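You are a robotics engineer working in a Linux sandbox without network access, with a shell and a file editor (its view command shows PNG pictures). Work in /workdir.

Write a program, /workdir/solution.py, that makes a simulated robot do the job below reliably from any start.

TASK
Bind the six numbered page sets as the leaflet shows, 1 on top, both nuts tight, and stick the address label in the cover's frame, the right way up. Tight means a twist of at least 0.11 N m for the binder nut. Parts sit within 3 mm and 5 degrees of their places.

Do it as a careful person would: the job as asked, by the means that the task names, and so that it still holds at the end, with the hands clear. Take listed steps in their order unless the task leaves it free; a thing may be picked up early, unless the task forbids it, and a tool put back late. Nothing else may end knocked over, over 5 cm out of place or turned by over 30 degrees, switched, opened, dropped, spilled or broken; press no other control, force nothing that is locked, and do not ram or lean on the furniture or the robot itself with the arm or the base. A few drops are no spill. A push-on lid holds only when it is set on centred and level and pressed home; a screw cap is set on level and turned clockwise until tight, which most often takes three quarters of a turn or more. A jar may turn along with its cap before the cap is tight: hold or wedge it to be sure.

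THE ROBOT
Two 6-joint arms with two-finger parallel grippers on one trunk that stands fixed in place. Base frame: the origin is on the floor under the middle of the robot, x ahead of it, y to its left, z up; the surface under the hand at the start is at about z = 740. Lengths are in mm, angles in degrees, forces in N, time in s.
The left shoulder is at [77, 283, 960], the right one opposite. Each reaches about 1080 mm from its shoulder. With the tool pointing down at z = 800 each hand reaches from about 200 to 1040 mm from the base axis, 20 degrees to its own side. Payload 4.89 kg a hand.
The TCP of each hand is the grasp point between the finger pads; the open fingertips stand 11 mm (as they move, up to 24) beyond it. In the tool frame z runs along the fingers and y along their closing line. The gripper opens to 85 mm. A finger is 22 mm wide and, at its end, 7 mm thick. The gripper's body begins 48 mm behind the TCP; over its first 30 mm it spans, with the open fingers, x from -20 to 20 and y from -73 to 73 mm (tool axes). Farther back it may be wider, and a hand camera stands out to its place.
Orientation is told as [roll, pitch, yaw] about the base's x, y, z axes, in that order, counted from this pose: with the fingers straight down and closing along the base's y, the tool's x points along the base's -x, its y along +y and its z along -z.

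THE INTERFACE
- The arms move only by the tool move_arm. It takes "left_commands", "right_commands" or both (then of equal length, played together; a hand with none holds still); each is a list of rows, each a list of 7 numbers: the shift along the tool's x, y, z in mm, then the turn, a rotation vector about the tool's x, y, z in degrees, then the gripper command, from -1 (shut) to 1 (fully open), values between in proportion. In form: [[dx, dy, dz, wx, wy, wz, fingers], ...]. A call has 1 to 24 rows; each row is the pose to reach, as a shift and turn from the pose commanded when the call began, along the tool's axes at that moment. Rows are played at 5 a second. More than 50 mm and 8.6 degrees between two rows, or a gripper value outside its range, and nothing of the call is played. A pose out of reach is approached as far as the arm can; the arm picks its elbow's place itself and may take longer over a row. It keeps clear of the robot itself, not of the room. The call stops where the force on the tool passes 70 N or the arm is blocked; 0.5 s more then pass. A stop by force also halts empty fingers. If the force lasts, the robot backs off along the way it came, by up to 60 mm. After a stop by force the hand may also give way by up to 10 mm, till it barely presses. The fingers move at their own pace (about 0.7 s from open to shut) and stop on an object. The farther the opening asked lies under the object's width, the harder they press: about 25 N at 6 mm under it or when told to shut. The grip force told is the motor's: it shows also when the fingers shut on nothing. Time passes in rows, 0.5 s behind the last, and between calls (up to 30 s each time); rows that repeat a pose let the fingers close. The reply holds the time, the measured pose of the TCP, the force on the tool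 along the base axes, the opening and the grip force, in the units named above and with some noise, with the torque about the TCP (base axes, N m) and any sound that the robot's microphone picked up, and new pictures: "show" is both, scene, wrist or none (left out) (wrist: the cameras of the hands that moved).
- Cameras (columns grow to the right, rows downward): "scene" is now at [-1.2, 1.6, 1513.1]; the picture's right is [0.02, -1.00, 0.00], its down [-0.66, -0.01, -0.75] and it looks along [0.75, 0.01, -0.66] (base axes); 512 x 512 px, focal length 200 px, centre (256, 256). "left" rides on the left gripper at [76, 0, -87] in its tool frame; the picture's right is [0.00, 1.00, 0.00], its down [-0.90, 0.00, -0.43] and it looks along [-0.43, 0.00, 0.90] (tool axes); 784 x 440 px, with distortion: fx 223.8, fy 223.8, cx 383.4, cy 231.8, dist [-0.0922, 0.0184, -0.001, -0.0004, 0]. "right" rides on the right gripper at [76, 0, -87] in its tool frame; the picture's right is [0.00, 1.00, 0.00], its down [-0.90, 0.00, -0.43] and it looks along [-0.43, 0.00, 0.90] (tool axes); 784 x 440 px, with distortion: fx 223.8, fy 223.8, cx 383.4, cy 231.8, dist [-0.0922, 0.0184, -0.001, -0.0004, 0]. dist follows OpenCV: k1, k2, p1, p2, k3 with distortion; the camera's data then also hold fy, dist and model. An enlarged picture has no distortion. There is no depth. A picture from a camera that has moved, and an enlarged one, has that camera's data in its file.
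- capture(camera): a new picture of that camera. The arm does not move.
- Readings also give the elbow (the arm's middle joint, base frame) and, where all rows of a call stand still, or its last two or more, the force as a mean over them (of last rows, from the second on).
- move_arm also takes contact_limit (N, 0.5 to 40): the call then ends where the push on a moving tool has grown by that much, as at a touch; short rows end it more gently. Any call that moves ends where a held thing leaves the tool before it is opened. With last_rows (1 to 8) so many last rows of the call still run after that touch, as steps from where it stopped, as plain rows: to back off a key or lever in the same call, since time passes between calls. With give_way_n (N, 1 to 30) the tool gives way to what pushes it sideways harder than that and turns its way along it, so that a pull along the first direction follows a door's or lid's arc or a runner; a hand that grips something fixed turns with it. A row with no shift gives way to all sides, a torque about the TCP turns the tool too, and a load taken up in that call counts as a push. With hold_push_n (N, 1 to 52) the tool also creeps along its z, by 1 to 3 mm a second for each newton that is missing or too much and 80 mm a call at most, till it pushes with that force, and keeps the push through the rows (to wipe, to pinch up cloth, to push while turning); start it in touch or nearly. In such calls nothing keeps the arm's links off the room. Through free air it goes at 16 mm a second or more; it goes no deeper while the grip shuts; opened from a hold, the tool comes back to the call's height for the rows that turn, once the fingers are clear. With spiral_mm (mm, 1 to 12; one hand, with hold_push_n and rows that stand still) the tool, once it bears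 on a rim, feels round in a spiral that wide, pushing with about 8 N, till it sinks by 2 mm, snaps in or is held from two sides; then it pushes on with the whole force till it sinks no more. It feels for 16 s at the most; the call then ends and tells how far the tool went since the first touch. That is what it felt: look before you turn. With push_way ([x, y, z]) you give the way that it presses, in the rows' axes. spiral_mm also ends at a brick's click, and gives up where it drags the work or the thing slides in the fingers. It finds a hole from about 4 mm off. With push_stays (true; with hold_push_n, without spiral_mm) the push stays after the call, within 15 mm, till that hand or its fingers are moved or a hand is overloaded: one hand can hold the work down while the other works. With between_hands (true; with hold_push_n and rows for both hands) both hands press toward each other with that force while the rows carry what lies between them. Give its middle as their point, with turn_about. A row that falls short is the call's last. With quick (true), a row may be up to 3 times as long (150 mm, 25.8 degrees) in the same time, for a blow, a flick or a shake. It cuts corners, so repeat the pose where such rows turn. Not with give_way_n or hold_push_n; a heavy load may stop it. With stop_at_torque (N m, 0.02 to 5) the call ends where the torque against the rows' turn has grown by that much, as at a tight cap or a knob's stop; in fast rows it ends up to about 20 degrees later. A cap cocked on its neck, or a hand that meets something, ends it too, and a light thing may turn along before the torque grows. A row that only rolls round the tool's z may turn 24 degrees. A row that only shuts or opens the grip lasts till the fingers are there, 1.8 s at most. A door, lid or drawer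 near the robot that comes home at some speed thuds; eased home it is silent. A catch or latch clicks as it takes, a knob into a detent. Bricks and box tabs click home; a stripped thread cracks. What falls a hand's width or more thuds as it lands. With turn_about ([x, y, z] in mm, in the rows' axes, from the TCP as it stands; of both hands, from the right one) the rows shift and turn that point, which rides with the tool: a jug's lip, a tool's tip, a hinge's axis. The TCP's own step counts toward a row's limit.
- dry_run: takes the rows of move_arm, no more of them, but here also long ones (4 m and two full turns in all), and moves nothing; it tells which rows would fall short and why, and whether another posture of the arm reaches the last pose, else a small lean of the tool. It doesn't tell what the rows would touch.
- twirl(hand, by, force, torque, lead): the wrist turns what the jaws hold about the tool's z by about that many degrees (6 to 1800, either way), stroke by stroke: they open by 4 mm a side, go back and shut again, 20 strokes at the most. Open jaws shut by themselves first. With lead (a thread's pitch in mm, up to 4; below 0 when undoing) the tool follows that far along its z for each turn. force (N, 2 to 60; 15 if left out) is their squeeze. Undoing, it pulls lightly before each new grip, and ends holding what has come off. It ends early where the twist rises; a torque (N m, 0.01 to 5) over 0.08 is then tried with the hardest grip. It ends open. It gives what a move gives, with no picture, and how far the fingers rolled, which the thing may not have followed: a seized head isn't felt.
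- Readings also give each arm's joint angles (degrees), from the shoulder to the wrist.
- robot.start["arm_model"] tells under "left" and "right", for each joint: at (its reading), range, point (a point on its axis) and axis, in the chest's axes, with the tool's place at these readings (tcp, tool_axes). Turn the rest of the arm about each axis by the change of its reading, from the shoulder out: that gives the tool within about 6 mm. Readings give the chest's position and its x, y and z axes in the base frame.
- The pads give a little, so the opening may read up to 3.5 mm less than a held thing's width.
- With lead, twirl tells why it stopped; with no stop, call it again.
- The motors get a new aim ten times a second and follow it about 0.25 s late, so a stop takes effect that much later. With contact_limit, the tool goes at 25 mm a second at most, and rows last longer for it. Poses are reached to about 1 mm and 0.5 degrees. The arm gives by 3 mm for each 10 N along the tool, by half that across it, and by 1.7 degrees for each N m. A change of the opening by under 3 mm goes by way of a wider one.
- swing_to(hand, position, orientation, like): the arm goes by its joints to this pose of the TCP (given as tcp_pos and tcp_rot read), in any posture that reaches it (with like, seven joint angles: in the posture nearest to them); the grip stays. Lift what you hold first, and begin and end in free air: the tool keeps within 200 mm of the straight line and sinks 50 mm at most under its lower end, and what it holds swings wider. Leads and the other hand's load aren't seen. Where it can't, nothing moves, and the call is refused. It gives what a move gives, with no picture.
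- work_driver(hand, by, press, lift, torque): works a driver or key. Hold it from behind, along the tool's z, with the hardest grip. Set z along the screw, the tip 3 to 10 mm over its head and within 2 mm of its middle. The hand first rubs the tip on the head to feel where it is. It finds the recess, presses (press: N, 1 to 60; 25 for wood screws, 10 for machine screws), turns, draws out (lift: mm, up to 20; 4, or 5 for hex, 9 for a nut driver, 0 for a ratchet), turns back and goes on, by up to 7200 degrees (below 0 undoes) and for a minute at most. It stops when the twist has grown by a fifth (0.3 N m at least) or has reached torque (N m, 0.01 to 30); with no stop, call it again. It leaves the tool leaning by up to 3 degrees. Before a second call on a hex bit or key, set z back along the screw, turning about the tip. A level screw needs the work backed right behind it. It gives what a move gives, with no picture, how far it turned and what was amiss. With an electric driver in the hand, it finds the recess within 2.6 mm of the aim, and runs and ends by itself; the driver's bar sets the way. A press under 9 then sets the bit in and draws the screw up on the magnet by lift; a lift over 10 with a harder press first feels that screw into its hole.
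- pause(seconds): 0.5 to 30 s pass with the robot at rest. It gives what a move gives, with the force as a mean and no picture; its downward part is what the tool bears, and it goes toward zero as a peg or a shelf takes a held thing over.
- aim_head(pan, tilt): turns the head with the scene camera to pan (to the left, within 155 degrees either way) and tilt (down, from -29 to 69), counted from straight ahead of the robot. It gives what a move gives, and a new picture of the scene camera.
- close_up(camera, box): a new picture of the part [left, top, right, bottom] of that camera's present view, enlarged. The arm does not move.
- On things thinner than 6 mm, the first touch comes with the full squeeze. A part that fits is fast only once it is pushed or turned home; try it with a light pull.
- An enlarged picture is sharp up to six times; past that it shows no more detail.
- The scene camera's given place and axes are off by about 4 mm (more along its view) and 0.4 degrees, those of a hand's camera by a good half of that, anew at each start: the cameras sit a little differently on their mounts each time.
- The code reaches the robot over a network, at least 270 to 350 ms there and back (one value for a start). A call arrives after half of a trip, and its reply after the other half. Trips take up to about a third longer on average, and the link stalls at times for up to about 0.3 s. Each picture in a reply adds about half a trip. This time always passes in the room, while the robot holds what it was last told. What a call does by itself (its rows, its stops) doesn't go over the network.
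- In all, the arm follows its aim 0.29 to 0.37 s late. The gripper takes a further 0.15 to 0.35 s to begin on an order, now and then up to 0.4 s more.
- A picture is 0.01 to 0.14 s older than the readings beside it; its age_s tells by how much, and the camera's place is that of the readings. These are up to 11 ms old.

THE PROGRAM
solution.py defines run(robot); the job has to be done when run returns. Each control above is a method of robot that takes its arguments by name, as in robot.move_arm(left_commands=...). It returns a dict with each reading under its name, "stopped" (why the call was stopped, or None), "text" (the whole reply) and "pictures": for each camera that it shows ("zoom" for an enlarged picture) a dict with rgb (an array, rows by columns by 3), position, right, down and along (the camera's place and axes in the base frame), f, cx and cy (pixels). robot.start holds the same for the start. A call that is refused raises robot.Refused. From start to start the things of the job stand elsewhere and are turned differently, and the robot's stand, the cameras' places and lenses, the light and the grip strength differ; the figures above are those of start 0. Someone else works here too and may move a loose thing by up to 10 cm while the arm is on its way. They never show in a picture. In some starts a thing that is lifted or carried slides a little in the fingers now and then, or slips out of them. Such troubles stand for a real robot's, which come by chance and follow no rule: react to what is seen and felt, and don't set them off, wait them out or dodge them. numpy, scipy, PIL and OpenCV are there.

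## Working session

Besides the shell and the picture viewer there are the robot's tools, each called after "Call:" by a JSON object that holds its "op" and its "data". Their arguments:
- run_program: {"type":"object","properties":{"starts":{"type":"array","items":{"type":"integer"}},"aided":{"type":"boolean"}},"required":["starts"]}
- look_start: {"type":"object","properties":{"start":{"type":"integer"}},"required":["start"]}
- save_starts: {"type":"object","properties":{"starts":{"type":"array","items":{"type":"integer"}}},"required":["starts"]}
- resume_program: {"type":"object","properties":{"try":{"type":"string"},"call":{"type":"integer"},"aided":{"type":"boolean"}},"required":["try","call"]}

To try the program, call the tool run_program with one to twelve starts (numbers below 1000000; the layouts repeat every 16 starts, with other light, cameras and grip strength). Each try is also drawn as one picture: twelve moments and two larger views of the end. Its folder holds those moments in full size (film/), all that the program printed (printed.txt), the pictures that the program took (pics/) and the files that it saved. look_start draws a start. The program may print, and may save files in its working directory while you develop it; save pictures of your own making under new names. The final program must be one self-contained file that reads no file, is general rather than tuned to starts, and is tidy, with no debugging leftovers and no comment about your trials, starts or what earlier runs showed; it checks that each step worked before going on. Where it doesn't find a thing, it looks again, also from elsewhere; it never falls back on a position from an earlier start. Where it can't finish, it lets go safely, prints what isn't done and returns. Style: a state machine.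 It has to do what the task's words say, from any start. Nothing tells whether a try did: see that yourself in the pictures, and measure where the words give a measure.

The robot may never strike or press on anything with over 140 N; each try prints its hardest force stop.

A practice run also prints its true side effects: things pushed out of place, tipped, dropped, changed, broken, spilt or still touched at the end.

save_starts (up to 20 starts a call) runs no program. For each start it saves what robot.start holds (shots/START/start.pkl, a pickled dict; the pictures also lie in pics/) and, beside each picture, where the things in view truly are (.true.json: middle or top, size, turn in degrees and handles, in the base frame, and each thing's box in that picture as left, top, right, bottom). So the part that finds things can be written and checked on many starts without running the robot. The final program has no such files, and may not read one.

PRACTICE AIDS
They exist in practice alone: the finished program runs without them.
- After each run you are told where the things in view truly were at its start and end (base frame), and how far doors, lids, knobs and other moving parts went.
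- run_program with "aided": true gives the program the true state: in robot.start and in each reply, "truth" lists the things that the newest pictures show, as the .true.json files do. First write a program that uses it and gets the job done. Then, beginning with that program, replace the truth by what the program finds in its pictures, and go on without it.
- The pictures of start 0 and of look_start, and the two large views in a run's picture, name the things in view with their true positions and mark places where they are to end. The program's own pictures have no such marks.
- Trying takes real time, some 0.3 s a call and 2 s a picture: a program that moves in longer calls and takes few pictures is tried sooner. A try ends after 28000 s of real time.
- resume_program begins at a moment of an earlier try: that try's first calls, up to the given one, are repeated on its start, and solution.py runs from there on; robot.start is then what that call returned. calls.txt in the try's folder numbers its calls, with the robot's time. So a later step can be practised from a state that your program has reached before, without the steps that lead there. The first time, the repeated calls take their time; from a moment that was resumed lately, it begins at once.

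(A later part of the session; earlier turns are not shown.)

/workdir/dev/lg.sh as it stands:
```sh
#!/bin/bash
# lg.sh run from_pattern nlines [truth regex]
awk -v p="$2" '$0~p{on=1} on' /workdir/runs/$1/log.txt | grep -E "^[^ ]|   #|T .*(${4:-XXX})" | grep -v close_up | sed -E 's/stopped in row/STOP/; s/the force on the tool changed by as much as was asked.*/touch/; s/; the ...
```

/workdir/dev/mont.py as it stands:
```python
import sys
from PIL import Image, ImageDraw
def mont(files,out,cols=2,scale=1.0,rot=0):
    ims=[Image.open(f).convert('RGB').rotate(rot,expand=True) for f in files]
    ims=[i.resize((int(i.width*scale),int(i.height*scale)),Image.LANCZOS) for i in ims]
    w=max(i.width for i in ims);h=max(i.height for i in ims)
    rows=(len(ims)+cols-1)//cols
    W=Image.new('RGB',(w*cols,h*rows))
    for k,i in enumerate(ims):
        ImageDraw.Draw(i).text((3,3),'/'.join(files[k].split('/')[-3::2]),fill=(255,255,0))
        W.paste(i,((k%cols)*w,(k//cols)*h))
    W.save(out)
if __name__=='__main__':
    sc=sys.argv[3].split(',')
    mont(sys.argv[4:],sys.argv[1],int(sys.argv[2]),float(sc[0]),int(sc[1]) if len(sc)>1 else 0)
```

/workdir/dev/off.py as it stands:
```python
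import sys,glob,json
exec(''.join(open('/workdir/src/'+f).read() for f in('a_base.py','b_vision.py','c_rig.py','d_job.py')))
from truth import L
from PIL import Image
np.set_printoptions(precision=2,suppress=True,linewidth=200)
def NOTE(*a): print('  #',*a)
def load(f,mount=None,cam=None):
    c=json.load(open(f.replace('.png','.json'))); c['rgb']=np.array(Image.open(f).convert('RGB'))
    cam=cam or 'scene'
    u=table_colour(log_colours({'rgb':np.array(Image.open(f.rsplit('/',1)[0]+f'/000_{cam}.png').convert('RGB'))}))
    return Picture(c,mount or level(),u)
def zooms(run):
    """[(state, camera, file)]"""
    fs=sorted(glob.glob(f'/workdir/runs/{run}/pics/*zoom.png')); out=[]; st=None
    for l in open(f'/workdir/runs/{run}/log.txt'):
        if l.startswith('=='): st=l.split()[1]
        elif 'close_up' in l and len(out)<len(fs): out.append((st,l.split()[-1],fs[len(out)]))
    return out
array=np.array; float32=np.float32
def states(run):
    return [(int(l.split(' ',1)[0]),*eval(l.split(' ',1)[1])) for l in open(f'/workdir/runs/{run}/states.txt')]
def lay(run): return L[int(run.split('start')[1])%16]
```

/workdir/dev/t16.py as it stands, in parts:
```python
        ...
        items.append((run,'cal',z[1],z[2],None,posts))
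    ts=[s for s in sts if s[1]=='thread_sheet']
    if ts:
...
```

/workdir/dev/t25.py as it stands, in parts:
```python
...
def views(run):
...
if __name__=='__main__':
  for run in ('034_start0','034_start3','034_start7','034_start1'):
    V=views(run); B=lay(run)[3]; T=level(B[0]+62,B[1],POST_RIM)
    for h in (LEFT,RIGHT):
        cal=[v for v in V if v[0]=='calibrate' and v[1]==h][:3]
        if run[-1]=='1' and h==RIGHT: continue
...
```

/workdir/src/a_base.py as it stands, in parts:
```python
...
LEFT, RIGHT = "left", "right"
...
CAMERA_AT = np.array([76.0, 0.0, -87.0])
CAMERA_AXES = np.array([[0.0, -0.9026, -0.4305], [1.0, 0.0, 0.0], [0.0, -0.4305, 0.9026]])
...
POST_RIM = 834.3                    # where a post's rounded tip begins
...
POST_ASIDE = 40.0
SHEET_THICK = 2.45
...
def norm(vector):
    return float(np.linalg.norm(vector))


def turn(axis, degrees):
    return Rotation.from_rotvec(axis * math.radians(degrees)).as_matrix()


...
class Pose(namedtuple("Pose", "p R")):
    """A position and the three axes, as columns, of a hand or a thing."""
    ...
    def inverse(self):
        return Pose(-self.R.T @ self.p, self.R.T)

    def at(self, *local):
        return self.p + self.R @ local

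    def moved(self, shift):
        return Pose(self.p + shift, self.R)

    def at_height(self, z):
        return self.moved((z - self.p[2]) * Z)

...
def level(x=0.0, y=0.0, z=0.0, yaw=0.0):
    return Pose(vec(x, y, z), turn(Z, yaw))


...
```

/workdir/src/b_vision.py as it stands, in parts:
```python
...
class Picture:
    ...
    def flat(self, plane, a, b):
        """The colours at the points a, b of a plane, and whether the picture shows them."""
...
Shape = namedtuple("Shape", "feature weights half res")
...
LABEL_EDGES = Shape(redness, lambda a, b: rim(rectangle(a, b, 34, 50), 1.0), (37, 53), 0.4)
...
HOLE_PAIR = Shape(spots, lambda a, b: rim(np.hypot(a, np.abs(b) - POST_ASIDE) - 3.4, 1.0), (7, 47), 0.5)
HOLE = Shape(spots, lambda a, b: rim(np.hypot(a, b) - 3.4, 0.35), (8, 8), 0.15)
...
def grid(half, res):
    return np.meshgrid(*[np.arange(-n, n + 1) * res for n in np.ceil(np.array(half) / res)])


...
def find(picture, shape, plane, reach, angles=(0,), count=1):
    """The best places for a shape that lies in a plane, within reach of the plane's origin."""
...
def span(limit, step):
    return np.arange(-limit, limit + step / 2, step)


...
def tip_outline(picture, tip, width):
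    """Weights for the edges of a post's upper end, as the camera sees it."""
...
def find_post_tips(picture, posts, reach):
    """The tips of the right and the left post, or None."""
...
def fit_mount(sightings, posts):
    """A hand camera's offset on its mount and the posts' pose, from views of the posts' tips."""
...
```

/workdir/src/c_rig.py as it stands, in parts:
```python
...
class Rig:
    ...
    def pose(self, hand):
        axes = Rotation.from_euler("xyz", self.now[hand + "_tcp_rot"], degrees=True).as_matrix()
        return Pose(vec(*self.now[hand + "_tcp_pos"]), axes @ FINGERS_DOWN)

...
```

```bash
cd /workdir/dev; cat > t26.py <<'EOF'
from t25 import *
for run in ('034_start0','034_start3','034_start7'):
    V=views(run); B=lay(run)[3]; T=level(B[0]+62,B[1],POST_RIM); h=RIGHT
    def ld(v,m=level()):
        pic=load(v[2],m,h); pic.camera=v[3]@Pose(CAMERA_AT,CAMERA_AXES)@m; return pic
    cal=[v for v in V if v[0]=='calibrate' and v[1]==h][:3]
    m,p=fit_mount([(ld(v).camera,find_post_tips(ld(v),T,12)) for v in cal],T)
    for v in V:
        if v[0]=='thread_sheet':
            pic=ld(v,m); tips=find_post_tips(pic,p,4)
            face=p.at_height(848)@Pose(-30*X,turn(Y,13))@level(z=SHEET_THICK/2)
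            rough = find(pic, HOLE_PAIR, face, 18, span(10, 1))[0].pose
            out=[]
            for shape in (HOLE,Shape(edges,lambda a,b:(lambda d:np.dstack([d.real,d.imag]))(np.exp(2j*np.angle(a+1j*b)-(np.hypot(a,b)-3.45)**2/(2*.15**2))),(6,6),0.15)):
                hs = [find(pic, shape, rough @ level(0, side * POST_ASIDE), 2.5)[0] for side in (-1, 1)]
                sp=norm(hs[0].pose.p-hs[1].pose.p); mid=(hs[0].pose.p+hs[1].pose.p)/2
                true=pic.camera.p+(mid-pic.camera.p)*80/sp
                out+=[round(hs[0].score,2),round(sp,2),true-mid,(mid-face.p)[:2]]
            print(run[4:],round(norm(tips[1]-tips[0]),2),*out)
EOF
python3 t26.py
```

```text
start0 80.06 0.6 78.45 [ 0.73 -0.32 -4.3 ] [-0.85  2.3 ] 2.06 78.88 [ 0.53 -0.23 -3.1 ] [-0.35  2.29]
start0 79.98 0.68 78.29 [ 0.85 -0.39 -4.78] [0.71 0.56] 2.2 78.84 [ 0.57 -0.26 -3.2 ] [1.16 0.6 ]
start0 79.81 0.58 77.89 [ 0.92 -0.45 -5.89] [-4.04  1.7 ] 2.15 78.53 [ 0.65 -0.31 -4.08] [-3.5   1.72]
start0 79.93 0.68 77.94 [ 0.94 -0.49 -5.75] [-2.5  -0.12] 2.48 78.07 [ 0.89 -0.46 -5.38] [-2.2  -0.28]
start0 79.84 0.64 78.59 [ 0.66 -0.37 -3.91] [-1.29 -2.06] 2.48 78.74 [ 0.59 -0.33 -3.5 ] [-1.18 -2.15]
start0 79.93 0.68 79.1 [ 0.42 -0.2  -2.47] [-1.23  0.64] 2.22 79.56 [ 0.21 -0.1  -1.21] [-0.81  0.63]
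start0 79.95 0.84 78.37 [ 0.73 -0.38 -4.53] [-3.02 -0.04] 1.51 78.78 [ 0.55 -0.29 -3.37] [-2.42 -0.23]
start3 79.95 0.61 78.0 [ 0.76 -0.34 -5.5 ] [-2.22  2.11] 1.73 78.64 [ 0.52 -0.23 -3.72] [-1.68  2.04]
start3 79.73 0.67 77.59 [ 0.9  -0.38 -6.66] [-2.84  3.1 ] 1.98 77.63 [ 0.89 -0.38 -6.55] [-2.79  2.88]
start3 79.76 0.57 78.2 [ 0.71 -0.31 -4.94] [-1.27  1.78] 1.85 79.0 [ 0.4  -0.17 -2.71] [-0.63  1.96]
start3 79.7 0.66 78.55 [ 0.58 -0.23 -3.98] [-0.52  3.08] 2.28 78.64 [ 0.55 -0.22 -3.72] [-0.43  2.87]
start3 79.54 0.64 78.06 [ 0.76 -0.38 -5.35] [-1.34 -0.01] 2.4 78.06 [ 0.76 -0.38 -5.34] [-1.3  -0.03]
start3 79.75 0.7 78.17 [ 0.72 -0.31 -5.03] [-1.1  1.9] 1.94 78.28 [ 0.68 -0.3  -4.73] [-0.99  1.8 ]
start3 79.63 0.72 77.94 [ 0.82 -0.4  -5.68] [-0.84  0.09] 2.02 77.95 [ 0.82 -0.4  -5.65] [-0.72  0.05]
start3 79.71 0.73 80.77 [-0.39  0.13  2.07] [8.72 1.22] 2.11 80.41 [-0.21  0.07  1.12] [9.33 0.95]
start3 79.59 0.74 79.71 [ 0.14 -0.05 -0.78] [7.79 1.2 ] 2.08 80.24 [-0.12  0.04  0.64] [8.39 1.36]
start3 79.78 0.83 79.25 [ 0.31 -0.14 -2.05] [0.21 0.55] 1.52 79.72 [ 0.11 -0.05 -0.76] [0.81 0.36]
start7 80.13 0.6 77.75 [ 1.03 -0.24 -6.31] [0.74 2.4 ] 1.72 78.32 [ 0.78 -0.18 -4.69] [1.32 2.42]
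start7 79.91 0.64 77.78 [ 0.91 -0.22 -6.18] [-3.11  2.94] 2.02 77.7 [ 0.94 -0.23 -6.42] [-3.03  2.85]
start7 79.91 0.56 78.11 [ 0.84 -0.2  -5.27] [-0.13  2.5 ] 1.87 78.56 [ 0.65 -0.15 -4.01] [0.58 2.65]
start7 79.95 0.69 77.42 [ 1.11 -0.25 -7.25] [-1.58  3.12] 2.29 77.39 [ 1.13 -0.26 -7.33] [-1.56  3.01]
start7 79.76 0.63 78.68 [ 0.56 -0.11 -3.64] [-1.74  3.84] 2.34 78.72 [ 0.54 -0.11 -3.53] [-1.69  3.85]
start7 79.89 0.69 78.51 [ 0.78 -0.18 -4.17] [6.19 1.17] 1.99 78.5 [ 0.79 -0.18 -4.19] [6.34 1.12]
start7 79.93 0.71 77.24 [ 1.55 -0.38 -7.85] [ 8.39 -0.19] 2.14 77.22 [ 1.56 -0.39 -7.91] [ 8.47 -0.18]
start7 79.82 0.73 80.37 [-0.18  0.07  1.01] [ 4.71 -5.25] 2.05 80.48 [-0.24  0.1   1.32] [ 5.27 -5.22]
start7 79.79 0.73 81.63 [-0.88  0.1   4.39] [9.18 5.67] 2.16 77.52 [ 1.44 -0.23 -7.04] [9.85 3.49]
start7 79.75 0.74 81.42 [-0.74  0.08  3.82] [7.76 6.01] 2.15 81.92 [-1.01  0.1   5.14] [8.36 6.19]
start7 79.73 0.72 77.45 [ 1.26 -0.29 -7.2 ] [3.16 1.63] 2.11 77.39 [ 1.29 -0.3  -7.36] [3.25 1.63]
start7 79.76 0.8 78.49 [ 0.62 -0.17 -4.16] [-2.82  1.93] 1.5 78.88 [ 0.47 -0.13 -3.09] [-2.18  1.73]
```

```bash
cd /workdir; W=200 dev/lg.sh 034_start0 '== pick_sheet' 46 'purple|blue page'
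```

```text
== pick_sheet after call 21
22 51.5 l 12 [758.8 289.7 1006.8] [-17.8 -0.1 90.6] F [0.0 1.0 0.2] T [-0.01 0.02 -0.02] w 18.4 
23 53.0 l 2 [790.0 289.7 956.0] [-6.3 -0.2 90.4] F [-0.6 -0.9 1.0] T [0.0 0.03 0.02] w 18.4 
24 55.7 l 3 [791.0 290.9 912.8] [0.0 -0.2 90.4] F [0.5 0.1 -0.1] T [0.0 -0.01 0.0] w 18.4 
25 57.6 l 2 [790.6 291.0 912.6] [0.4 -0.2 90.2] F [-1.6 -0.6 -0.6] T [0.0 0.2 -0.1] w 2.8 
26 63.0 l 22 [705.1 2.4 878.7] [-76.5 -0.4 90.2] F [0.7 -0.5 -1.1] T [0.01 0.02 0.0] w 2.8 
      T purple page set (773.0 1.0 862.0) -90.0 14 [840.0 884.0]
== thread_sheet after call 26
      T purple page set (773.0 2.0 862.0) -90.0 14 [841.0 884.0]
   # posts [ 0.15 -0.13  0.  ] 80.06
   # holes [-0.58  1.11  0.14] -0.468
28 65.1 l 1 [726.5 0.7 874.3] [-76.5 -0.4 90.1] F [-0.4 -0.4 -0.8] T [-0.01 0.04 0.0] w 2.8 
      T purple page set (794.0 0.0 858.0) -90.0 14 [836.0 879.0]
29 66.4 l 1 [734.8 -0.1 871.4] [-76.5 -0.4 90.1] F [-0.2 0.1 -0.4] T [0.02 0.03 0.01] w 2.8 
      T purple page set (803.0 -1.0 855.0) -90.0 14 [833.0 876.0]
30 67.7 l 1 [736.9 -0.0 871.3] [-76.5 -0.4 90.1] F [-0.4 0.0 -0.1] T [-0.03 0.03 0.01] w 2.8 
      T purple page set (805.0 -1.0 855.0) -90.0 14 [833.0 876.0]
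31 68.9 l 1 [735.8 -0.2 871.0] [-76.5 -0.4 90.1] F [0.6 0.2 -0.9] T [0.01 0.05 -0.01] w 2.8 
      T purple page set (804.0 -1.0 855.0) -90.0 14 [833.0 876.0]
   # settled [0.15 0.32 0.16]
32 71.2 l 6 [735.9 -0.3 860.9] [-76.5 -0.4 90.1] F [-0.2 -0.3 -0.8] T [0.0 0.04 0.0] w 2.8 
      T purple page set (804.0 -1.0 844.0) -90.0 14 [823.0 866.0]
33 73.4 l 6 [736.0 -0.4 840.8] [-76.5 -0.4 90.1] F [0.2 -0.5 -0.5] T [0.02 0.02 0.0] w 2.8 
      T purple page set (804.0 -2.0 824.0) -90.0 14 [803.0 846.0]
34 75.1 l 2 [736.0 -0.4 840.7] [-76.5 -0.4 90.1] F [-0.4 -0.4 -0.2] T [0.01 0.02 0.03] w 10.0 
      T purple page set (803.0 -2.0 822.0) -90.0 12 [803.0 841.0]
35 77.4 l 6 [686.8 0.1 851.7] [-76.5 -0.4 90.1] F [-0.6 0.0 0.1] T [0.02 0.0 -0.02] w 10.0 
      T purple page set (800.0 -1.0 804.0) -90.0 0 [803.0 805.0]
36 79.2 l 4 [596.8 61.4 949.4] [-61.9 -0.3 90.2] F [0.6 0.1 -0.1] T [-0.03 -0.02 0.03] w 10.0 
== check_sheet after call 36
   # sheet page set 6 0.651 [-1.15 -0.93  0.  ] 0.0
== pick_sheet after call 37
38 83.2 l 11 [691.9 289.2 998.7] [-17.9 0.1 90.4] F [0.2 0.4 0.4] T [-0.02 0.03 -0.01] w 17.9 
39 84.8 l 2 [722.2 288.5 945.1] [-6.0 0.0 90.4] F [0.7 0.4 0.0] T [-0.02 -0.01 -0.01] w 17.9 
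40 87.5 l 3 [723.4 289.6 903.9] [0.0 0.0 90.4] F [0.4 -0.2 0.1] T [0.0 -0.01 0.01] w 17.9 
41 89.6 l 2 [722.6 289.9 903.8] [0.4 0.0 90.2] F [-1.8 -0.1 0.8] T [-0.03 0.28 -0.11] w 2.9 
42 94.9 l 21 [707.0 0.4 877.4] [-76.4 -0.3 89.7] F [-0.2 0.5 0.1] T [0.02 0.01 0.0] w 2.3 
      T blue page set (774.0 0.0 861.0) -90.0 14 [840.0 883.0]
== thread_sheet after call 42
      T blue page set (774.0 0.0 862.0) -90.0 14 [840.0 883.0]
   # posts [-1.14 -0.5   0.  ] 79.632
   # holes [-0.06  1.51  0.02] -0.441
44 96.9 l 1 [727.1 -2.7 872.7] [-76.8 -0.4 90.2] F [1.0 -0.4 -0.2] T [0.04 0.06 0.0] w 2.3 
      T blue page set (794.0 -2.0 857.0) -90.0 13 [836.0 878.0]
45 98.1 l 1 [734.6 -3.0 870.2] [-76.9 -0.3 90.2] F [0.1 0.5 -0.2] T [-0.03 0.05 -0.01] w 2.3 
      T blue page set (802.0 -3.0 854.0) -90.0 13 [833.0 875.0]
```

```bash
cd /workdir; grep -rhoE "(stopped|fell short|falls short|out of reach|commanded)[^\"']{0,200}" runs/*/printed.txt runs/*/log.txt 2>/dev/null | sed -E 's/-?[0-9]+(\.[0-9]+)?/N/g' | sort | uniq -c | sort -rn | head -20; W=190 dev/lg.sh 034_start7 '== peel_label' 60 'label'
```

```text
     15 stopped in row N (left hand): the force on the tool changed by as much as was asked; the commanded pose now lies on the row
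     14 stopped in row N (right hand): the force on the tool changed by as much as was asked; the commanded pose now l
     12 stopped in row N (right hand): the torque grew by the amount asked; the commanded pose is now the measured one
     12 stopped in row N (left hand): the torque grew by the amount asked; the commanded pose is now the measured one
      5 stopped in row N (left hand): the force on the tool changed by as much as was asked; the commanded pose now li
      4 stopped in row N (right hand): the force on the tool changed by as much as was asked; the commanded pose now lies on the row
      4 stopped in row N (left hand): the arm was blocked (forearm on something outside); the commanded pose is now the measured one
      4 fell short
      3 stopped in row N (right hand): it sank and bears again, or is held from two sides; the commanded pose is now the measured one
      3 stopped in row N (right hand): it sank and bears again, or is held from two sides; the commanded pose is now t
      2 stopped in row N (right hand): the force on the tool passed its limit at N N (the readings are from after the stop); the commanded pose is now the measured one  
      2 stopped in row N (right hand): the force on the tool passed its limit at N N (the readings are from after the stop); the commanded pose is now the measured one
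      2 stopped in row N (right hand): the arm was blocked (forearm on something outside); the commanded pose is now the measured one  
      2 stopped in row N (right hand): the arm was blocked (forearm on something outside); the commanded pose is now the measured one
      2 stopped in row N (left hand): the arm was blocked (forearm on something outside); the commanded pose is now th
      2 stopped
      1 stopped in row N (right hand): the torque grew by the amount asked; the commanded pose is now the measured one  
      1 stopped in row N (right hand): the held thing left the tool; the commanded pose is now the measured one  
      1 stopped in row N (right hand): the held thing left the tool; the commanded pose is now the measured one
      1 stopped in row N (right hand): the force on the tool changed by as much as was asked; the commanded pose now 
== peel_label after call 393
394 895.8 l 14 [562.8 421.1 1217.9] [-0.3 -0.5 -0.7] F [-0.1 0.1 -0.2] T [-0.02 -0.03 -0.02] w 38.6 
395 899.5 r 13 [738.1 -292.8 921.6] [-14.9 0.0 100.1] F [0.5 0.1 -0.3] T [0.0 0.04 -0.01] w 85.5 
   # label 0.846 0.638 [ 770.51 -288.7   815.  ] -8.5
398 903.6 r 8 [654.0 -315.2 915.3] [-71.7 -0.1 81.4] F [1.0 -0.1 -0.3] T [-0.01 0.02 0.01] w 24.1 
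399 905.1 r 2 [668.9 -317.9 869.6] [-71.8 -0.1 81.4] F [0.0 0.0 0.0] T [-0.02 0.0 0.02] w 24.1 
   # label again 0.559 [ 5.46 -1.96  0.  ] 0.0
401 907.2 r 2 [679.0 -320.1 824.1] [-71.8 -0.1 81.4] F [-0.6 0.0 -0.3] T [0.01 0.0 0.02] w 24.1 
402 909.3 r 5 [723.0 -326.9 825.2] [-71.7 -0.1 81.4] F [-0.4 0.0 0.0] T [0.0 -0.02 -0.01] w 24.1 
403 911.2 r 2 [723.2 -326.8 825.4] [-71.8 -0.2 81.3] F [0.0 -0.7 1.2] T [0.01 -0.03 0.07] w 0.4 
      T address label (771.0 -290.0 819.0) -98.0 0 [815.0 823.0]
      T label feeder (819.0 -297.0 777.0) -98.0 0 [740.0 815.0]
404 912.7 r 2 [723.2 -326.5 826.1] [-71.4 0.1 81.3] F [-0.3 1.0 -5.0] T [-0.13 0.15 -0.16] w 0.4 
      T address label (772.0 -290.0 819.0) -98.0 0 [815.0 823.0]
405 914.1 r 2 [724.2 -326.9 828.3] [-71.1 0.4 81.3] F [1.5 -0.5 -10.2] T [-0.26 0.36 0.0] w 0.8 
      T address label (772.0 -290.0 821.0) -98.0 1 [816.0 826.0]
      T label feeder (820.0 -297.0 778.0) -98.0 1 [740.0 816.0]
406 916.0 r 4 [723.3 -327.0 837.0] [-71.8 -0.1 81.4] F [1.3 -0.4 -1.1] T [-0.01 0.02 0.02] w 0.3 
      T address label (771.0 -289.0 825.0) -97.0 15 [815.0 834.0]
407 918.3 r 6 [723.0 -325.7 895.1] [-71.7 -0.1 81.4] F [-0.1 0.5 0.1] T [-0.01 -0.03 -0.03] w 0.3 
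      T address label (766.0 -289.0 874.0) -94.0 27 [854.0 895.0]
== lay_label after call 407
408 923.8 l 22 [760.6 65.8 925.2] [9.0 15.4 -175.5] F [0.7 0.1 -0.6] T [-0.02 0.0 0.0] w 85.0 
      T address label (766.0 -289.0 874.0) -93.0 27 [853.0 895.0]
   # frame 0.891 [0.83 1.31 0.  ] -0.5
410 927.7 r 10 [756.1 4.0 872.2] [-71.7 0.0 90.7] F [0.3 1.1 -0.1] T [-0.01 0.0 -0.04] w 0.3 
      T address label (793.0 48.0 851.0) -84.0 27 [830.0 872.0]
411 930.0 r 6 [755.4 3.4 837.7] [-71.8 -0.1 90.8] F [0.1 -1.0 -0.2] T [0.0 0.0 0.02] w 0.3 
      T address label (796.0 48.0 827.0) -88.0 11 [819.0 835.0]
   # corner 0.791 [-0.04 -0.97  1.5 ] 2.0
413 934.0 l 10 [798.4 68.2 862.0] [11.7 0.0 -116.8] F [0.3 -0.3 -0.4] T [-0.05 0.02 -0.01] w 0.0 
414 936.5 l 7 [796.7 67.0 845.5] [11.8 0.0 -116.8] F [-0.6 1.1 0.8] T [0.03 -0.05 0.03] w 0.0 STOP 7 (left hand): touch
      T address label (796.0 48.0 827.0) -89.0 15 [819.0 835.0]
415 938.8 l 6 [797.3 66.9 845.0] [11.8 -0.1 -116.9] F [-2.1 1.2 6.1] T [-0.1 0.08 0.0] w 0.0 
      T address label (796.0 47.0 827.0) -89.0 14 [819.0 835.0]
416 940.3 r 2 [755.4 3.5 838.4] [-71.7 0.1 90.7] F [2.8 0.9 0.9] T [-0.02 0.0 -0.03] w 5.0 
      T address label (796.0 48.0 829.0) -89.0 3 [819.0 838.0]
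417 943.1 r 9 [730.9 3.4 846.1] [-71.7 0.0 90.7] F [-0.2 -0.1 -0.3] T [0.01 -0.01 -0.01] w 4.8 
      T address label (796.0 47.0 820.0) -89.0 1 [819.0 820.0]
418 945.4 r 6 [651.4 -116.1 930.6] [-71.7 0.0 90.8] F [-0.2 -0.3 0.6] T [-0.02 -0.01 -0.01] w 4.8 
== press_label after call 418
419 951.3 l 24 [806.6 25.8 843.5] [12.1 -0.3 -116.8] F [-3.1 -0.1 4.8] T [0.05 0.04 0.01] w 0.0 
      T address label (781.0 46.0 819.0) -88.0 0 [819.0 820.0]
420 955.9 l 17 [795.7 8.9 843.2] [12.0 0.1 -116.8] F [-2.5 -0.7 5.7] T [-0.01 0.04 -0.03] w 0.0 
      T address label (768.0 46.0 819.0) -86.0 0 [819.0 820.0]
421 961.8 l 24 [772.3 84.1 843.3] [12.7 0.1 -117.0] F [-1.7 -6.4 11.9] T [-0.05 -0.06 -0.02] w 0.0 
      T address label (747.0 48.0 811.0) -87.0 16 [801.0 821.0]
422 965.2 l 12 [799.5 90.4 842.9] [12.0 0.3 -116.8] F [6.1 -0.1 9.3] T [-0.06 -0.11 0.06] w 0.0 
      T address label (762.0 48.0 819.0) -88.0 0 [819.0 820.0]
423 966.9 l 3 [794.8 82.2 906.8] [11.5 0.2 -116.9] F [0.0 -0.3 -0.7] T [-0.04 0.02 0.02] w 0.0 
424 969.6 l 8 [761.5 62.7 930.4] [9.5 15.2 -175.7] F [0.1 0.9 -0.9] T [0.02 0.03 0.0] w 84.9 
== inspect after call 424
   # end 0.367 0.257 [-8.88 -1.66  0.3 ] 1.5
== finish after call 425
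426 973.4 l 8 [748.2 70.3 1042.8] [9.5 15.2 -175.6] F [0.1 0.3 1.0] T [0.02 0.02 0.01] w 84.9 
427 976.1 r 8 [606.5 -118.5 1014.8] [-71.7 0.0 90.7] F [0.2 0.1 0.1] T [0.0 0.01 0.0] w 4.8 
428 981.7 l 22 [558.0 419.5 1219.3] [-0.3 -0.1 0.0] F [0.9 0.4 -0.2] T [0.0 -0.02 -0.03] w 84.9 
429 985.6 r 14 [560.1 -419.0 1221.0] [0.0 -0.2 0.0] F [0.0 -0.3 0.1] T [0.01 -0.02 0.01] w 4.8 
```

```bash
cd /workdir; grep -l "left the tool" runs/*/*.txt; for f in $(grep -l "left the tool" runs/*/*.txt); do grep -B6 -A4 "left the tool" $f | cut -c1-220; done; ls runs | cut -c1-3 | uniq -c | tr '\n' ' '
```

```text
runs/013_start3/log.txt
runs/013_start3/printed.txt
[0. 0. 5.] t 22.1 r [825.7, -394.8, 826.7] [-71.5, 0.0, 96.2] F [-0.7, 1.2, -6.3] T [0.17, 0.23, 0.02] w 0.9 14.7   
[('address label', [869.0, -389.0, 819.0], -84.0, 0, [815.0, 823.0]), ('label feeder', [918.0, -384.0, 777.0], -84.0, 0, [740.0, 815.0])]
[-2.98 -0.31 15.  ] t 24.3 r [824.3, -395.7, 836.8] [-71.8, 0.1, 96.2] F [5.9, 1.0, -12.9] T [0.17, 0.37, -0.02] w 2.7 17.0   
[('address label', [867.0, -390.0, 827.0], -84.0, 3, [819.0, 834.0]), ('label feeder', [914.0, -385.0, 781.0], -84.0, 3, [740.0, 821.0])]
[-9.95 -1.05 30.  ] t 26.9 r [813.5, -396.2, 858.8] [-72.5, -0.3, 96.3] F [4.0, 0.1, -14.3] T [0.35, 0.4, -0.19] w 3.9 19.2   
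[('address label', [855.0, -391.0, 842.0], -86.0, 11, [828.0, 855.0]), ('label feeder', [896.0, -388.0, 788.0], -86.0, 11, [740.0, 836.0])]
[-19.89  -2.09  60.  ] t 30.2 r [802.8, -396.2, 893.8] [-73.5, 0.5, 96.5] F [0.6, 0.8, 0.4] T [-0.02, 0.0, -0.02] w 0.1 16.3 stopped in row 8 (right hand): the held thing left the tool; the commanded pose is now the meas
[('address label', [808.0, -394.0, 815.0], -85.0, 0, [815.0, 816.0]), ('label feeder', [857.0, -390.0, 777.0], -85.0, 0, [740.0, 815.0])]
[-39.78  -4.18 100.  ] t 33.6 r [785.5, -399.1, 925.1] [-72.5, -0.1, 96.5] F [-0.3, -0.5, -0.6] T [-0.02, 0.01, -0.02] w 0.1 16.3   
[('address label', [808.0, -394.0, 815.0], -85.0, 0, [815.0, 816.0]), ('label feeder', [857.0, -390.0, 777.0], -85.0, 0, [740.0, 815.0])]
wait t 37.0 r [785.5, -399.0, 925.0] [-72.5, -0.1, 96.5] F [0.9, 0.2, -0.3] T [0.0, 0.02, 0.0] w 0.1 15.7   
STOP stopped in row 8 (right hand): the held thing left the tool; the commanded pose is now the measured one
      1 002       1 003       1 004       1 005       4 006       1 007       1 008       1 009       1 010       1 011       1 012       1 013       4 014       6 015       4 016       4 017       4 018       3 019       3 020       1 021       1 022       1 023       8 024       8 025       4 026       1 027       3 028       1 029       5 030       1 031       2 032       1 033       6 034 
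```

```bash
cd /workdir; for r in 034_start0 034_start3 034_start7 030_start9 030_start14 030_start10; do echo $r; awk '/== thread_sheet/{on=1} /== check_sheet/{on=0} on' runs/$r/log.txt | grep -E "^[0-9]+ [0-9.]+ l [4-9] " | grep -E "w [12]\.[0-9]" | sed -E 's/, / /g; s/\[-7[0-9.]+ [^]]*\]//' | cut -c1-100 | head -24 | paste - - ; done
```

```text
034_start0
32 71.2 l 6 [735.9 -0.3 860.9]  F [-0.2 -0.3 -0.8] T [0.0 0.04 0.0] w 2.8 	33 73.4 l 6 [736.0 -0.4 840.8]  F [0.2 -0.5 -0.5] T [0.02 0.02 0.0] w 2.8 
48 102.9 l 6 [734.8 -1.3 861.1]  F [-0.9 0.0 -0.4] T [0.03 -0.01 0.02] w 2.3 	49 104.9 l 5 [734.3 -2.2 843.2]  F [0.4 0.0 -1.0] T [0.04 0.07 -0.03] w 2.3 
63 133.2 l 6 [734.4 -3.8 861.5]  F [-0.8 0.2 -0.2] T [0.01 0.03 0.0] w 2.5 	64 135.2 l 5 [734.5 -3.8 845.2]  F [0.5 -0.1 -0.2] T [-0.03 -0.04 -0.03] w 2.5 
79 163.8 l 6 [733.3 -3.5 861.3]  F [-0.2 0.0 -1.0] T [0.02 0.03 -0.02] w 2.4 	80 165.7 l 4 [733.5 -4.0 847.6]  F [0.4 0.2 0.1] T [0.01 0.04 0.0] w 2.4 
96 197.3 l 6 [732.2 -0.7 861.5]  F [-0.3 -0.1 -0.6] T [0.06 0.04 -0.04] w 2.5 	112 228.3 l 6 [733.6 -1.7 862.5]  F [-2.3 0.0 0.6] T [-0.01 0.02 0.02] w 2.3 
128 261.7 l 6 [733.3 -1.1 859.4]  F [-0.5 -0.2 -0.6] T [-0.02 0.07 -0.03] w 2.2 	
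034_start3
30 66.7 l 6 [736.6 -0.8 859.3]  F [0.2 0.4 -0.5] T [0.0 0.04 -0.04] w 2.3 	31 68.8 l 6 [735.4 -0.8 839.1]  F [-0.5 0.8 -0.2] T [-0.09 0.0 0.02] w 2.3 
47 98.0 l 6 [735.5 -2.5 859.6]  F [0.5 0.3 -0.6] T [0.0 0.05 -0.01] w 2.0 	48 99.9 l 5 [735.6 -2.4 841.1]  F [0.2 0.3 -0.8] T [-0.08 -0.06 -0.01] w 2.0 
65 130.8 l 6 [736.0 -4.1 861.2]  F [-0.1 0.5 -1.1] T [0.01 0.07 0.06] w 2.4 	66 132.7 l 5 [735.8 -3.7 844.8]  F [0.4 -0.3 0.1] T [0.05 -0.1 -0.08] w 2.4 
81 160.3 l 6 [736.8 -3.4 862.9]  F [-0.8 0.0 -0.8] T [-0.02 0.07 0.0] w 2.5 	82 162.0 l 4 [737.0 -2.3 849.2]  F [-0.6 0.1 -0.3] T [-0.01 0.0 0.0] w 2.5 
95 188.2 l 6 [736.5 -1.0 860.1]  F [0.4 0.1 -1.9] T [0.03 0.05 0.0] w 2.3 	110 218.4 l 6 [735.6 -1.8 861.7]  F [-3.3 -0.6 3.1] T [0.12 -0.26 -0.01] w 2.5 
116 226.0 l 6 [736.8 -2.6 862.3]  F [-2.8 0.8 1.8] T [0.01 -0.24 0.05] w 2.8 	131 246.4 l 6 [738.7 -3.2 860.6]  F [0.0 -1.1 -1.0] T [-0.01 0.06 0.03] w 2.5 
147 276.3 l 6 [735.2 -2.8 862.3]  F [0.2 -0.4 0.5] T [-0.02 0.03 -0.01] w 1.9 	
034_start7
31 69.5 l 6 [729.7 49.3 862.0]  F [0.5 0.8 -1.0] T [0.0 0.07 0.01] w 2.6 	32 71.8 l 6 [729.9 49.5 840.5]  F [-0.5 -0.6 0.0] T [-0.07 0.01 -0.01] w 2.6 
46 100.3 l 6 [736.5 48.2 859.9]  F [0.1 0.1 -0.1] T [0.02 0.04 -0.03] w 2.3 	47 102.4 l 5 [736.2 47.9 841.7]  F [0.1 0.5 0.0] T [-0.03 -0.02 0.1] w 2.3 
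62 132.6 l 6 [733.8 48.4 860.9]  F [-3.0 0.2 0.6] T [-0.04 0.02 -0.04] w 2.3 	63 134.7 l 5 [733.6 48.2 844.6]  F [-3.2 -0.2 0.9] T [-0.04 -0.06 -0.05] w 2.3 
77 162.8 l 6 [736.6 47.9 858.9]  F [-0.2 -0.7 -0.4] T [0.01 0.06 -0.03] w 2.5 	78 164.6 l 4 [736.6 48.0 846.0]  F [0.2 -1.4 0.3] T [0.05 -0.09 -0.01] w 2.5 
92 194.2 l 6 [736.0 48.2 861.2]  F [-2.5 -0.2 -0.4] T [-0.01 0.04 0.05] w 2.2 	108 226.7 l 6 [729.8 48.4 863.6]  F [-4.3 0.0 1.2] T [-0.06 -0.19 -0.05] w 2.9 
116 238.0 l 6 [721.4 20.9 867.2]  F [-24.7 2.8 7.9] T [0.03 -0.21 0.09] w 2.7 	124 249.0 l 6 [732.3 47.7 867.3]  F [-25.6 -4.0 10.6] T [-0.04 -0.32 -0.01] w 2.1 
132 259.9 l 6 [740.4 46.8 865.4]  F [-22.7 0.5 10.2] T [0.04 -0.45 0.01] w 2.1 	138 268.4 l 6 [747.8 48.9 859.8]  F [-2.2 -2.0 4.9] T [0.05 -0.58 -0.04] w 2.9 
146 279.4 l 6 [747.8 46.2 857.2]  F [-2.6 1.0 1.4] T [-0.02 -0.06 0.02] w 2.5 	162 310.9 l 6 [737.4 48.7 860.3]  F [-1.0 0.7 -0.3] T [-0.02 0.0 0.02] w 2.0 
030_start9
30 67.9 l 6 [735.9 -1.2 862.6]  F [-2.6 -0.1 -0.1] T [0.04 0.02 0.02] w 2.6 	31 70.2 l 6 [735.8 -0.3 842.4]  F [-0.9 0.3 -1.3] T [0.01 0.03 -0.02] w 2.6 
46 99.6 l 6 [737.3 -0.0 860.0]  F [-0.9 -0.4 -0.2] T [-0.01 -0.02 0.0] w 2.6 	47 101.7 l 5 [737.3 -1.2 841.8]  F [-0.5 0.5 0.4] T [0.02 -0.09 -0.01] w 2.6 
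61 129.9 l 6 [736.5 0.7 859.7]  F [-0.2 -0.3 0.9] T [0.0 0.05 0.03] w 2.4 	62 132.1 l 5 [736.5 0.2 844.4]  F [0.3 0.0 0.9] T [0.11 -0.05 0.02] w 2.4 
75 158.4 l 6 [737.6 -1.4 860.4]  F [-2.4 0.1 1.5] T [0.01 0.03 0.0] w 2.4 	76 160.3 l 4 [737.6 -0.8 845.9]  F [-3.4 0.6 1.3] T [-0.06 -0.16 -0.04] w 2.4 
90 189.4 l 6 [738.2 -1.7 861.1]  F [0.0 0.0 -0.6] T [0.02 0.05 0.03] w 2.2 	104 218.4 l 6 [735.3 -0.7 861.6]  F [0.3 1.0 -0.5] T [-0.03 0.02 -0.01] w 2.3 
120 249.8 l 6 [736.0 -1.3 861.1]  F [-1.7 1.2 -0.3] T [0.0 0.05 -0.03] w 1.9 	
030_start14
30 68.0 l 6 [788.5 -98.2 863.5]  F [-3.0 -0.5 3.1] T [0.08 -0.3 0.0] w 2.4 	35 75.1 l 6 [787.8 -98.6 862.1]  F [0.0 0.7 -1.6] T [-0.02 0.02 -0.01] w 2.4 
36 77.2 l 6 [788.0 -99.8 841.8]  F [-3.1 0.9 0.4] T [-0.03 -0.04 0.01] w 2.4 	49 103.2 l 6 [785.0 -95.6 864.2]  F [0.1 -0.5 -0.6] T [-0.02 0.05 -0.02] w 2.5 
50 105.2 l 5 [785.5 -96.6 845.3]  F [-0.6 0.5 -0.3] T [0.0 0.05 0.03] w 2.5 	63 131.1 l 6 [787.6 -98.9 859.1]  F [1.1 -0.4 -0.7] T [-0.01 0.03 0.0] w 2.7 
64 133.0 l 5 [787.3 -98.7 843.1]  F [0.2 -0.5 -0.7] T [-0.03 -0.07 -0.02] w 2.7 	78 161.2 l 6 [786.7 -96.5 860.7]  F [0.5 -0.1 0.0] T [0.01 0.04 -0.01] w 2.5 
79 163.0 l 4 [786.4 -96.3 846.6]  F [-0.2 0.8 -0.9] T [0.0 0.04 0.01] w 2.5 	93 192.7 l 6 [779.2 -95.6 860.3]  F [-1.2 -1.0 1.5] T [0.0 -0.34 -0.22] w 2.8 
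98 199.0 l 6 [779.6 -97.8 862.5]  F [-0.4 0.5 2.0] T [0.08 -0.33 0.04] w 2.8 	102 204.1 l 6 [779.2 -97.1 862.0]  F [-0.1 0.3 -0.7] T [0.02 0.04 0.07] w 2.4 
117 233.3 l 6 [786.5 -99.5 863.8]  F [0.4 -0.1 -1.6] T [0.0 0.03 0.03] w 2.3 	134 266.1 l 6 [783.4 -87.5 861.8]  F [0.0 -0.3 -1.0] T [0.0 0.0 -0.01] w 1.8 
030_start10
31 69.0 l 6 [735.4 -198.9 863.5]  F [-0.4 0.9 -0.1] T [-0.02 0.07 -0.02] w 2.3 	32 71.2 l 6 [735.6 -199.3 842.5]  F [-0.1 -0.3 0.0] T [0.03 0.06 -0.02] w 2.3 
46 98.5 l 6 [736.1 -197.9 860.9]  F [-1.0 -0.5 2.7] T [0.01 -0.36 -0.04] w 2.8 	50 103.6 l 6 [735.8 -198.0 861.4]  F [0.2 0.3 -0.6] T [0.0 0.02 0.03] w 2.3 
51 105.6 l 5 [735.6 -198.0 843.5]  F [-0.3 0.3 0.5] T [0.0 0.03 0.03] w 2.3 	65 132.7 l 6 [734.7 -199.4 862.8]  F [-1.6 -0.4 1.3] T [-0.07 -0.22 -0.02] w 2.8 
70 139.2 l 6 [736.3 -198.6 861.7]  F [0.5 -0.1 -1.1] T [0.01 0.06 0.01] w 2.5 	71 141.2 l 5 [736.5 -198.8 846.1]  F [-0.2 -0.4 -0.1] T [0.03 -0.02 0.02] w 2.5 
84 166.2 l 6 [735.0 -198.2 860.8]  F [0.4 0.3 -0.6] T [0.02 0.02 0.02] w 2.4 	85 167.9 l 4 [734.9 -198.4 847.9]  F [0.4 0.1 -0.1] T [-0.04 0.07 0.01] w 2.4 
99 195.9 l 6 [734.3 -199.7 862.2]  F [0.8 -0.5 0.2] T [-0.02 -0.03 0.01] w 2.5 	113 225.1 l 6 [734.9 -199.6 862.2]  F [0.4 -0.4 0.4] T [0.05 0.04 0.01] w 2.4 
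128 256.9 l 6 [734.6 -200.8 862.0]  F [-2.2 -0.6 2.3] T [0.06 -0.26 0.05] w 2.1 	133 263.3 l 6 [735.9 -201.4 861.2]  F [0.6 0.3 -0.9] T [0.02 0.05 0.02] w 1.8 
```

```bash
cd /workdir/dev; cat > t27.py <<'EOF'
from t25 import *
tiles=[]
for run in ('034_start0','034_start3','034_start7'):
    V=views(run); B=lay(run)[3]; T=level(B[0]+62,B[1],POST_RIM); M={}
    def ld(v,m=level()):
        pic=load(v[2],m,v[1]); pic.camera=v[3]@Pose(CAMERA_AT,CAMERA_AXES)@m; return pic
    for h in(LEFT,RIGHT):
        cal=[v for v in V if v[0]=='calibrate' and v[1]==h][:3]
        M[h],p=fit_mount([(ld(v).camera,find_post_tips(ld(v),T,12)) for v in cal],T)
    S=[v for v in V if v[0]=='check_sheet'][-2:]+[v for v in V if v[0]=='set_bar']+[v for v in V if v[4]]
    for v in S:
        pic=ld(v,M[v[1]]); row=[]
        for side in(-1,1):
            g=T@level(0,40*side)
            t=find(pic,Shape(edges,tip_outline(pic,g,0.15),(7,7),0.15),g,5)[0]
            print(run,v[0],side,round(t.score,2),(t.pose.p-g.p)[:2])
            c,_=pic.flat(t.pose,*grid((7,7),0.15)); q=(np.exp(c)*45).clip(0,255).astype(np.uint8).copy()
            cv2.circle(q,(47*16,47*16),int(16.7*16),(255,0,0),1,cv2.LINE_AA,4); row.append(q)
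        tiles.append(np.hstack(row))
Image.fromarray(np.vstack([np.hstack(tiles[i:i+6]) for i in range(0,len(tiles),6)])).save('/tmp/tips.png')
EOF
python3 t27.py | paste - -
```

```text
034_start0 check_sheet -1 2.32 [-0.43 -1.44]	034_start0 check_sheet 1 2.06 [-0.69 -1.72]
034_start0 check_sheet -1 3.16 [ 0.1  -2.28]	034_start0 check_sheet 1 3.15 [-0.   -1.99]
034_start0 set_bar -1 0.83 [4.95 3.32]	034_start0 set_bar 1 4.06 [-1.01 -1.16]
034_start0 set_bar -1 3.21 [-1.   -1.18]	034_start0 set_bar 1 2.12 [-2.07 -1.79]
034_start0 set_nut -1 1.78 [ 2.   -4.45]	034_start0 set_nut 1 0.02 [ 4.95 -4.95]
034_start0 set_nut -1 0.0 [-4.95 -4.95]	034_start0 set_nut 1 2.09 [2.64 0.59]
034_start3 check_sheet -1 2.2 [ 1.16 -0.93]	034_start3 check_sheet 1 2.09 [ 1.08 -1.5 ]
034_start3 check_sheet -1 2.61 [ 1.31 -0.87]	034_start3 check_sheet 1 2.43 [ 1.61 -0.78]
034_start3 set_bar -1 0.88 [ 2.23 -4.57]	034_start3 set_bar 1 3.25 [ 1.08 -1.33]
034_start3 set_bar -1 3.02 [1.3  0.57]	034_start3 set_bar 1 2.46 [ 1.47 -0.78]
034_start3 set_nut -1 1.78 [ 4.32 -4.2 ]	034_start3 set_nut 1 0.0 [-4.95 -4.95]
034_start3 set_nut -1 0.0 [-4.95 -4.95]	034_start3 set_nut 1 1.77 [ 0.5  -0.74]
034_start7 check_sheet -1 2.13 [0.95 0.07]	034_start7 check_sheet 1 2.08 [ 0.87 -0.34]
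034_start7 check_sheet -1 2.47 [1.67 0.1 ]	034_start7 check_sheet 1 2.45 [2.01 0.16]
034_start7 set_bar -1 0.98 [ 3.12 -4.84]	034_start7 set_bar 1 3.18 [ 1.99 -0.09]
034_start7 set_bar -1 2.16 [ 0.84 -0.6 ]	034_start7 set_bar 1 2.01 [ 1.27 -0.77]
034_start7 set_nut -1 1.77 [ 2.73 -0.85]	034_start7 set_nut 1 1.07 [ 2.74 -4.1 ]
034_start7 set_nut -1 0.05 [4.95 4.95]	034_start7 set_nut 1 1.53 [-0.88 -1.35]
```

View /tmp/tips.png

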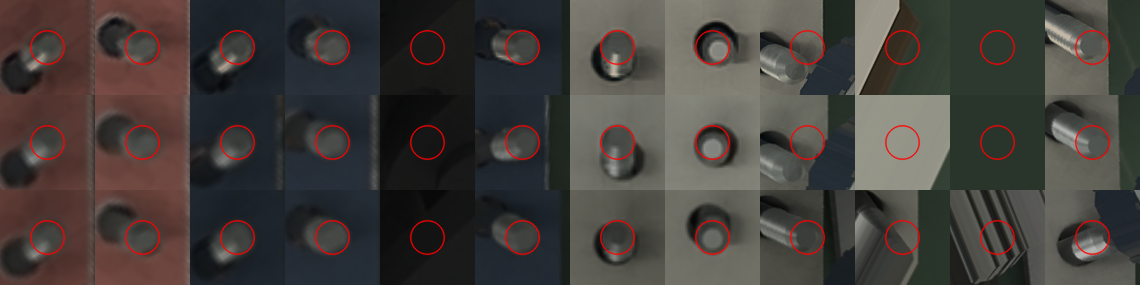

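```bash
cd /workdir/dev; cat > t28.py <<'EOF'
from t25 import *
from mont import mont
fs=[]
for run in ('034_start0','034_start3','034_start7'):
    V=views(run); B=lay(run)[3]; T=level(B[0]+62,B[1],POST_RIM); M={}
    def ld(v,m=level()):
        pic=load(v[2],m,v[1]); pic.camera=v[3]@Pose(CAMERA_AT,CAMERA_AXES)@m; return pic
    for h in(LEFT,RIGHT):
        cal=[v for v in V if v[0]=='calibrate' and v[1]==h][:3]
        M[h],p=fit_mount([(ld(v).camera,find_post_tips(ld(v),T,12)) for v in cal],T)
    lab=lay(run)[0]; Lb=level(lab[0],lab[1],815,lab[2]+90)
    S=[v for v in V if v[0]=='peel_label']
    for v in S:
        pic=ld(v,M[v[1]])
        for z in(0,1.5,3):
            e=find(pic,LABEL_EDGES,Lb.moved(z*Z),10,span(5,.5))[0]; print(round(e.score,2),Lb.inverse().at(*e.pose.p)[:2],round(e.pose.yaw-Lb.yaw,1),end=' | ')
        print()
    fs+=[S[1][2],S[2][2],[v for v in V if v[0]=='lay_label'][1][2]]
mont(fs,'/tmp/l.png',3,0.6)
EOF
python3 t28.py
```

```text
0.59 [0.38 0.71] 0.0 | 0.61 [0.   0.14] 0.0 | 0.57 [-0.36 -0.44] 0.0 | 
0.62 [0.34 0.6 ] 0.0 | 0.62 [-0.04  0.01] 0.0 | 0.56 [-0.42 -0.5 ] 0.0 | 
0.53 [2.89 0.74] -1.0 | 0.69 [-0.35 -0.68] 0.0 | 0.62 [-3.54 -1.99] 0.0 | 
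0.62 [0.68 0.04] -0.5 | 0.63 [ 0.2  -0.52] -0.5 | 0.59 [-0.28 -1.06] -0.5 | 
0.65 [0.78 0.18] -0.5 | 0.65 [ 0.29 -0.4 ] -0.5 | 0.58 [-0.19 -0.93] -0.5 | 
0.49 [1.16 0.84] 1.0 | 0.55 [ 0.26 -0.23] -1.5 | 0.65 [-3.04 -2.09] -0.5 | 
0.6 [0.1  0.23] 0.0 | 0.61 [-0.17 -0.45] 0.0 | 0.57 [-0.44 -1.12] 0.0 | 
0.64 [0.21 0.41] 0.0 | 0.63 [-0.07 -0.29] 0.0 | 0.56 [-0.36 -0.94] 0.0 | 
0.53 [1.57 0.78] 0.0 | 0.68 [-1.31 -0.82] 0.0 | 0.61 [-4.57 -2.22] 0.0 | 
```

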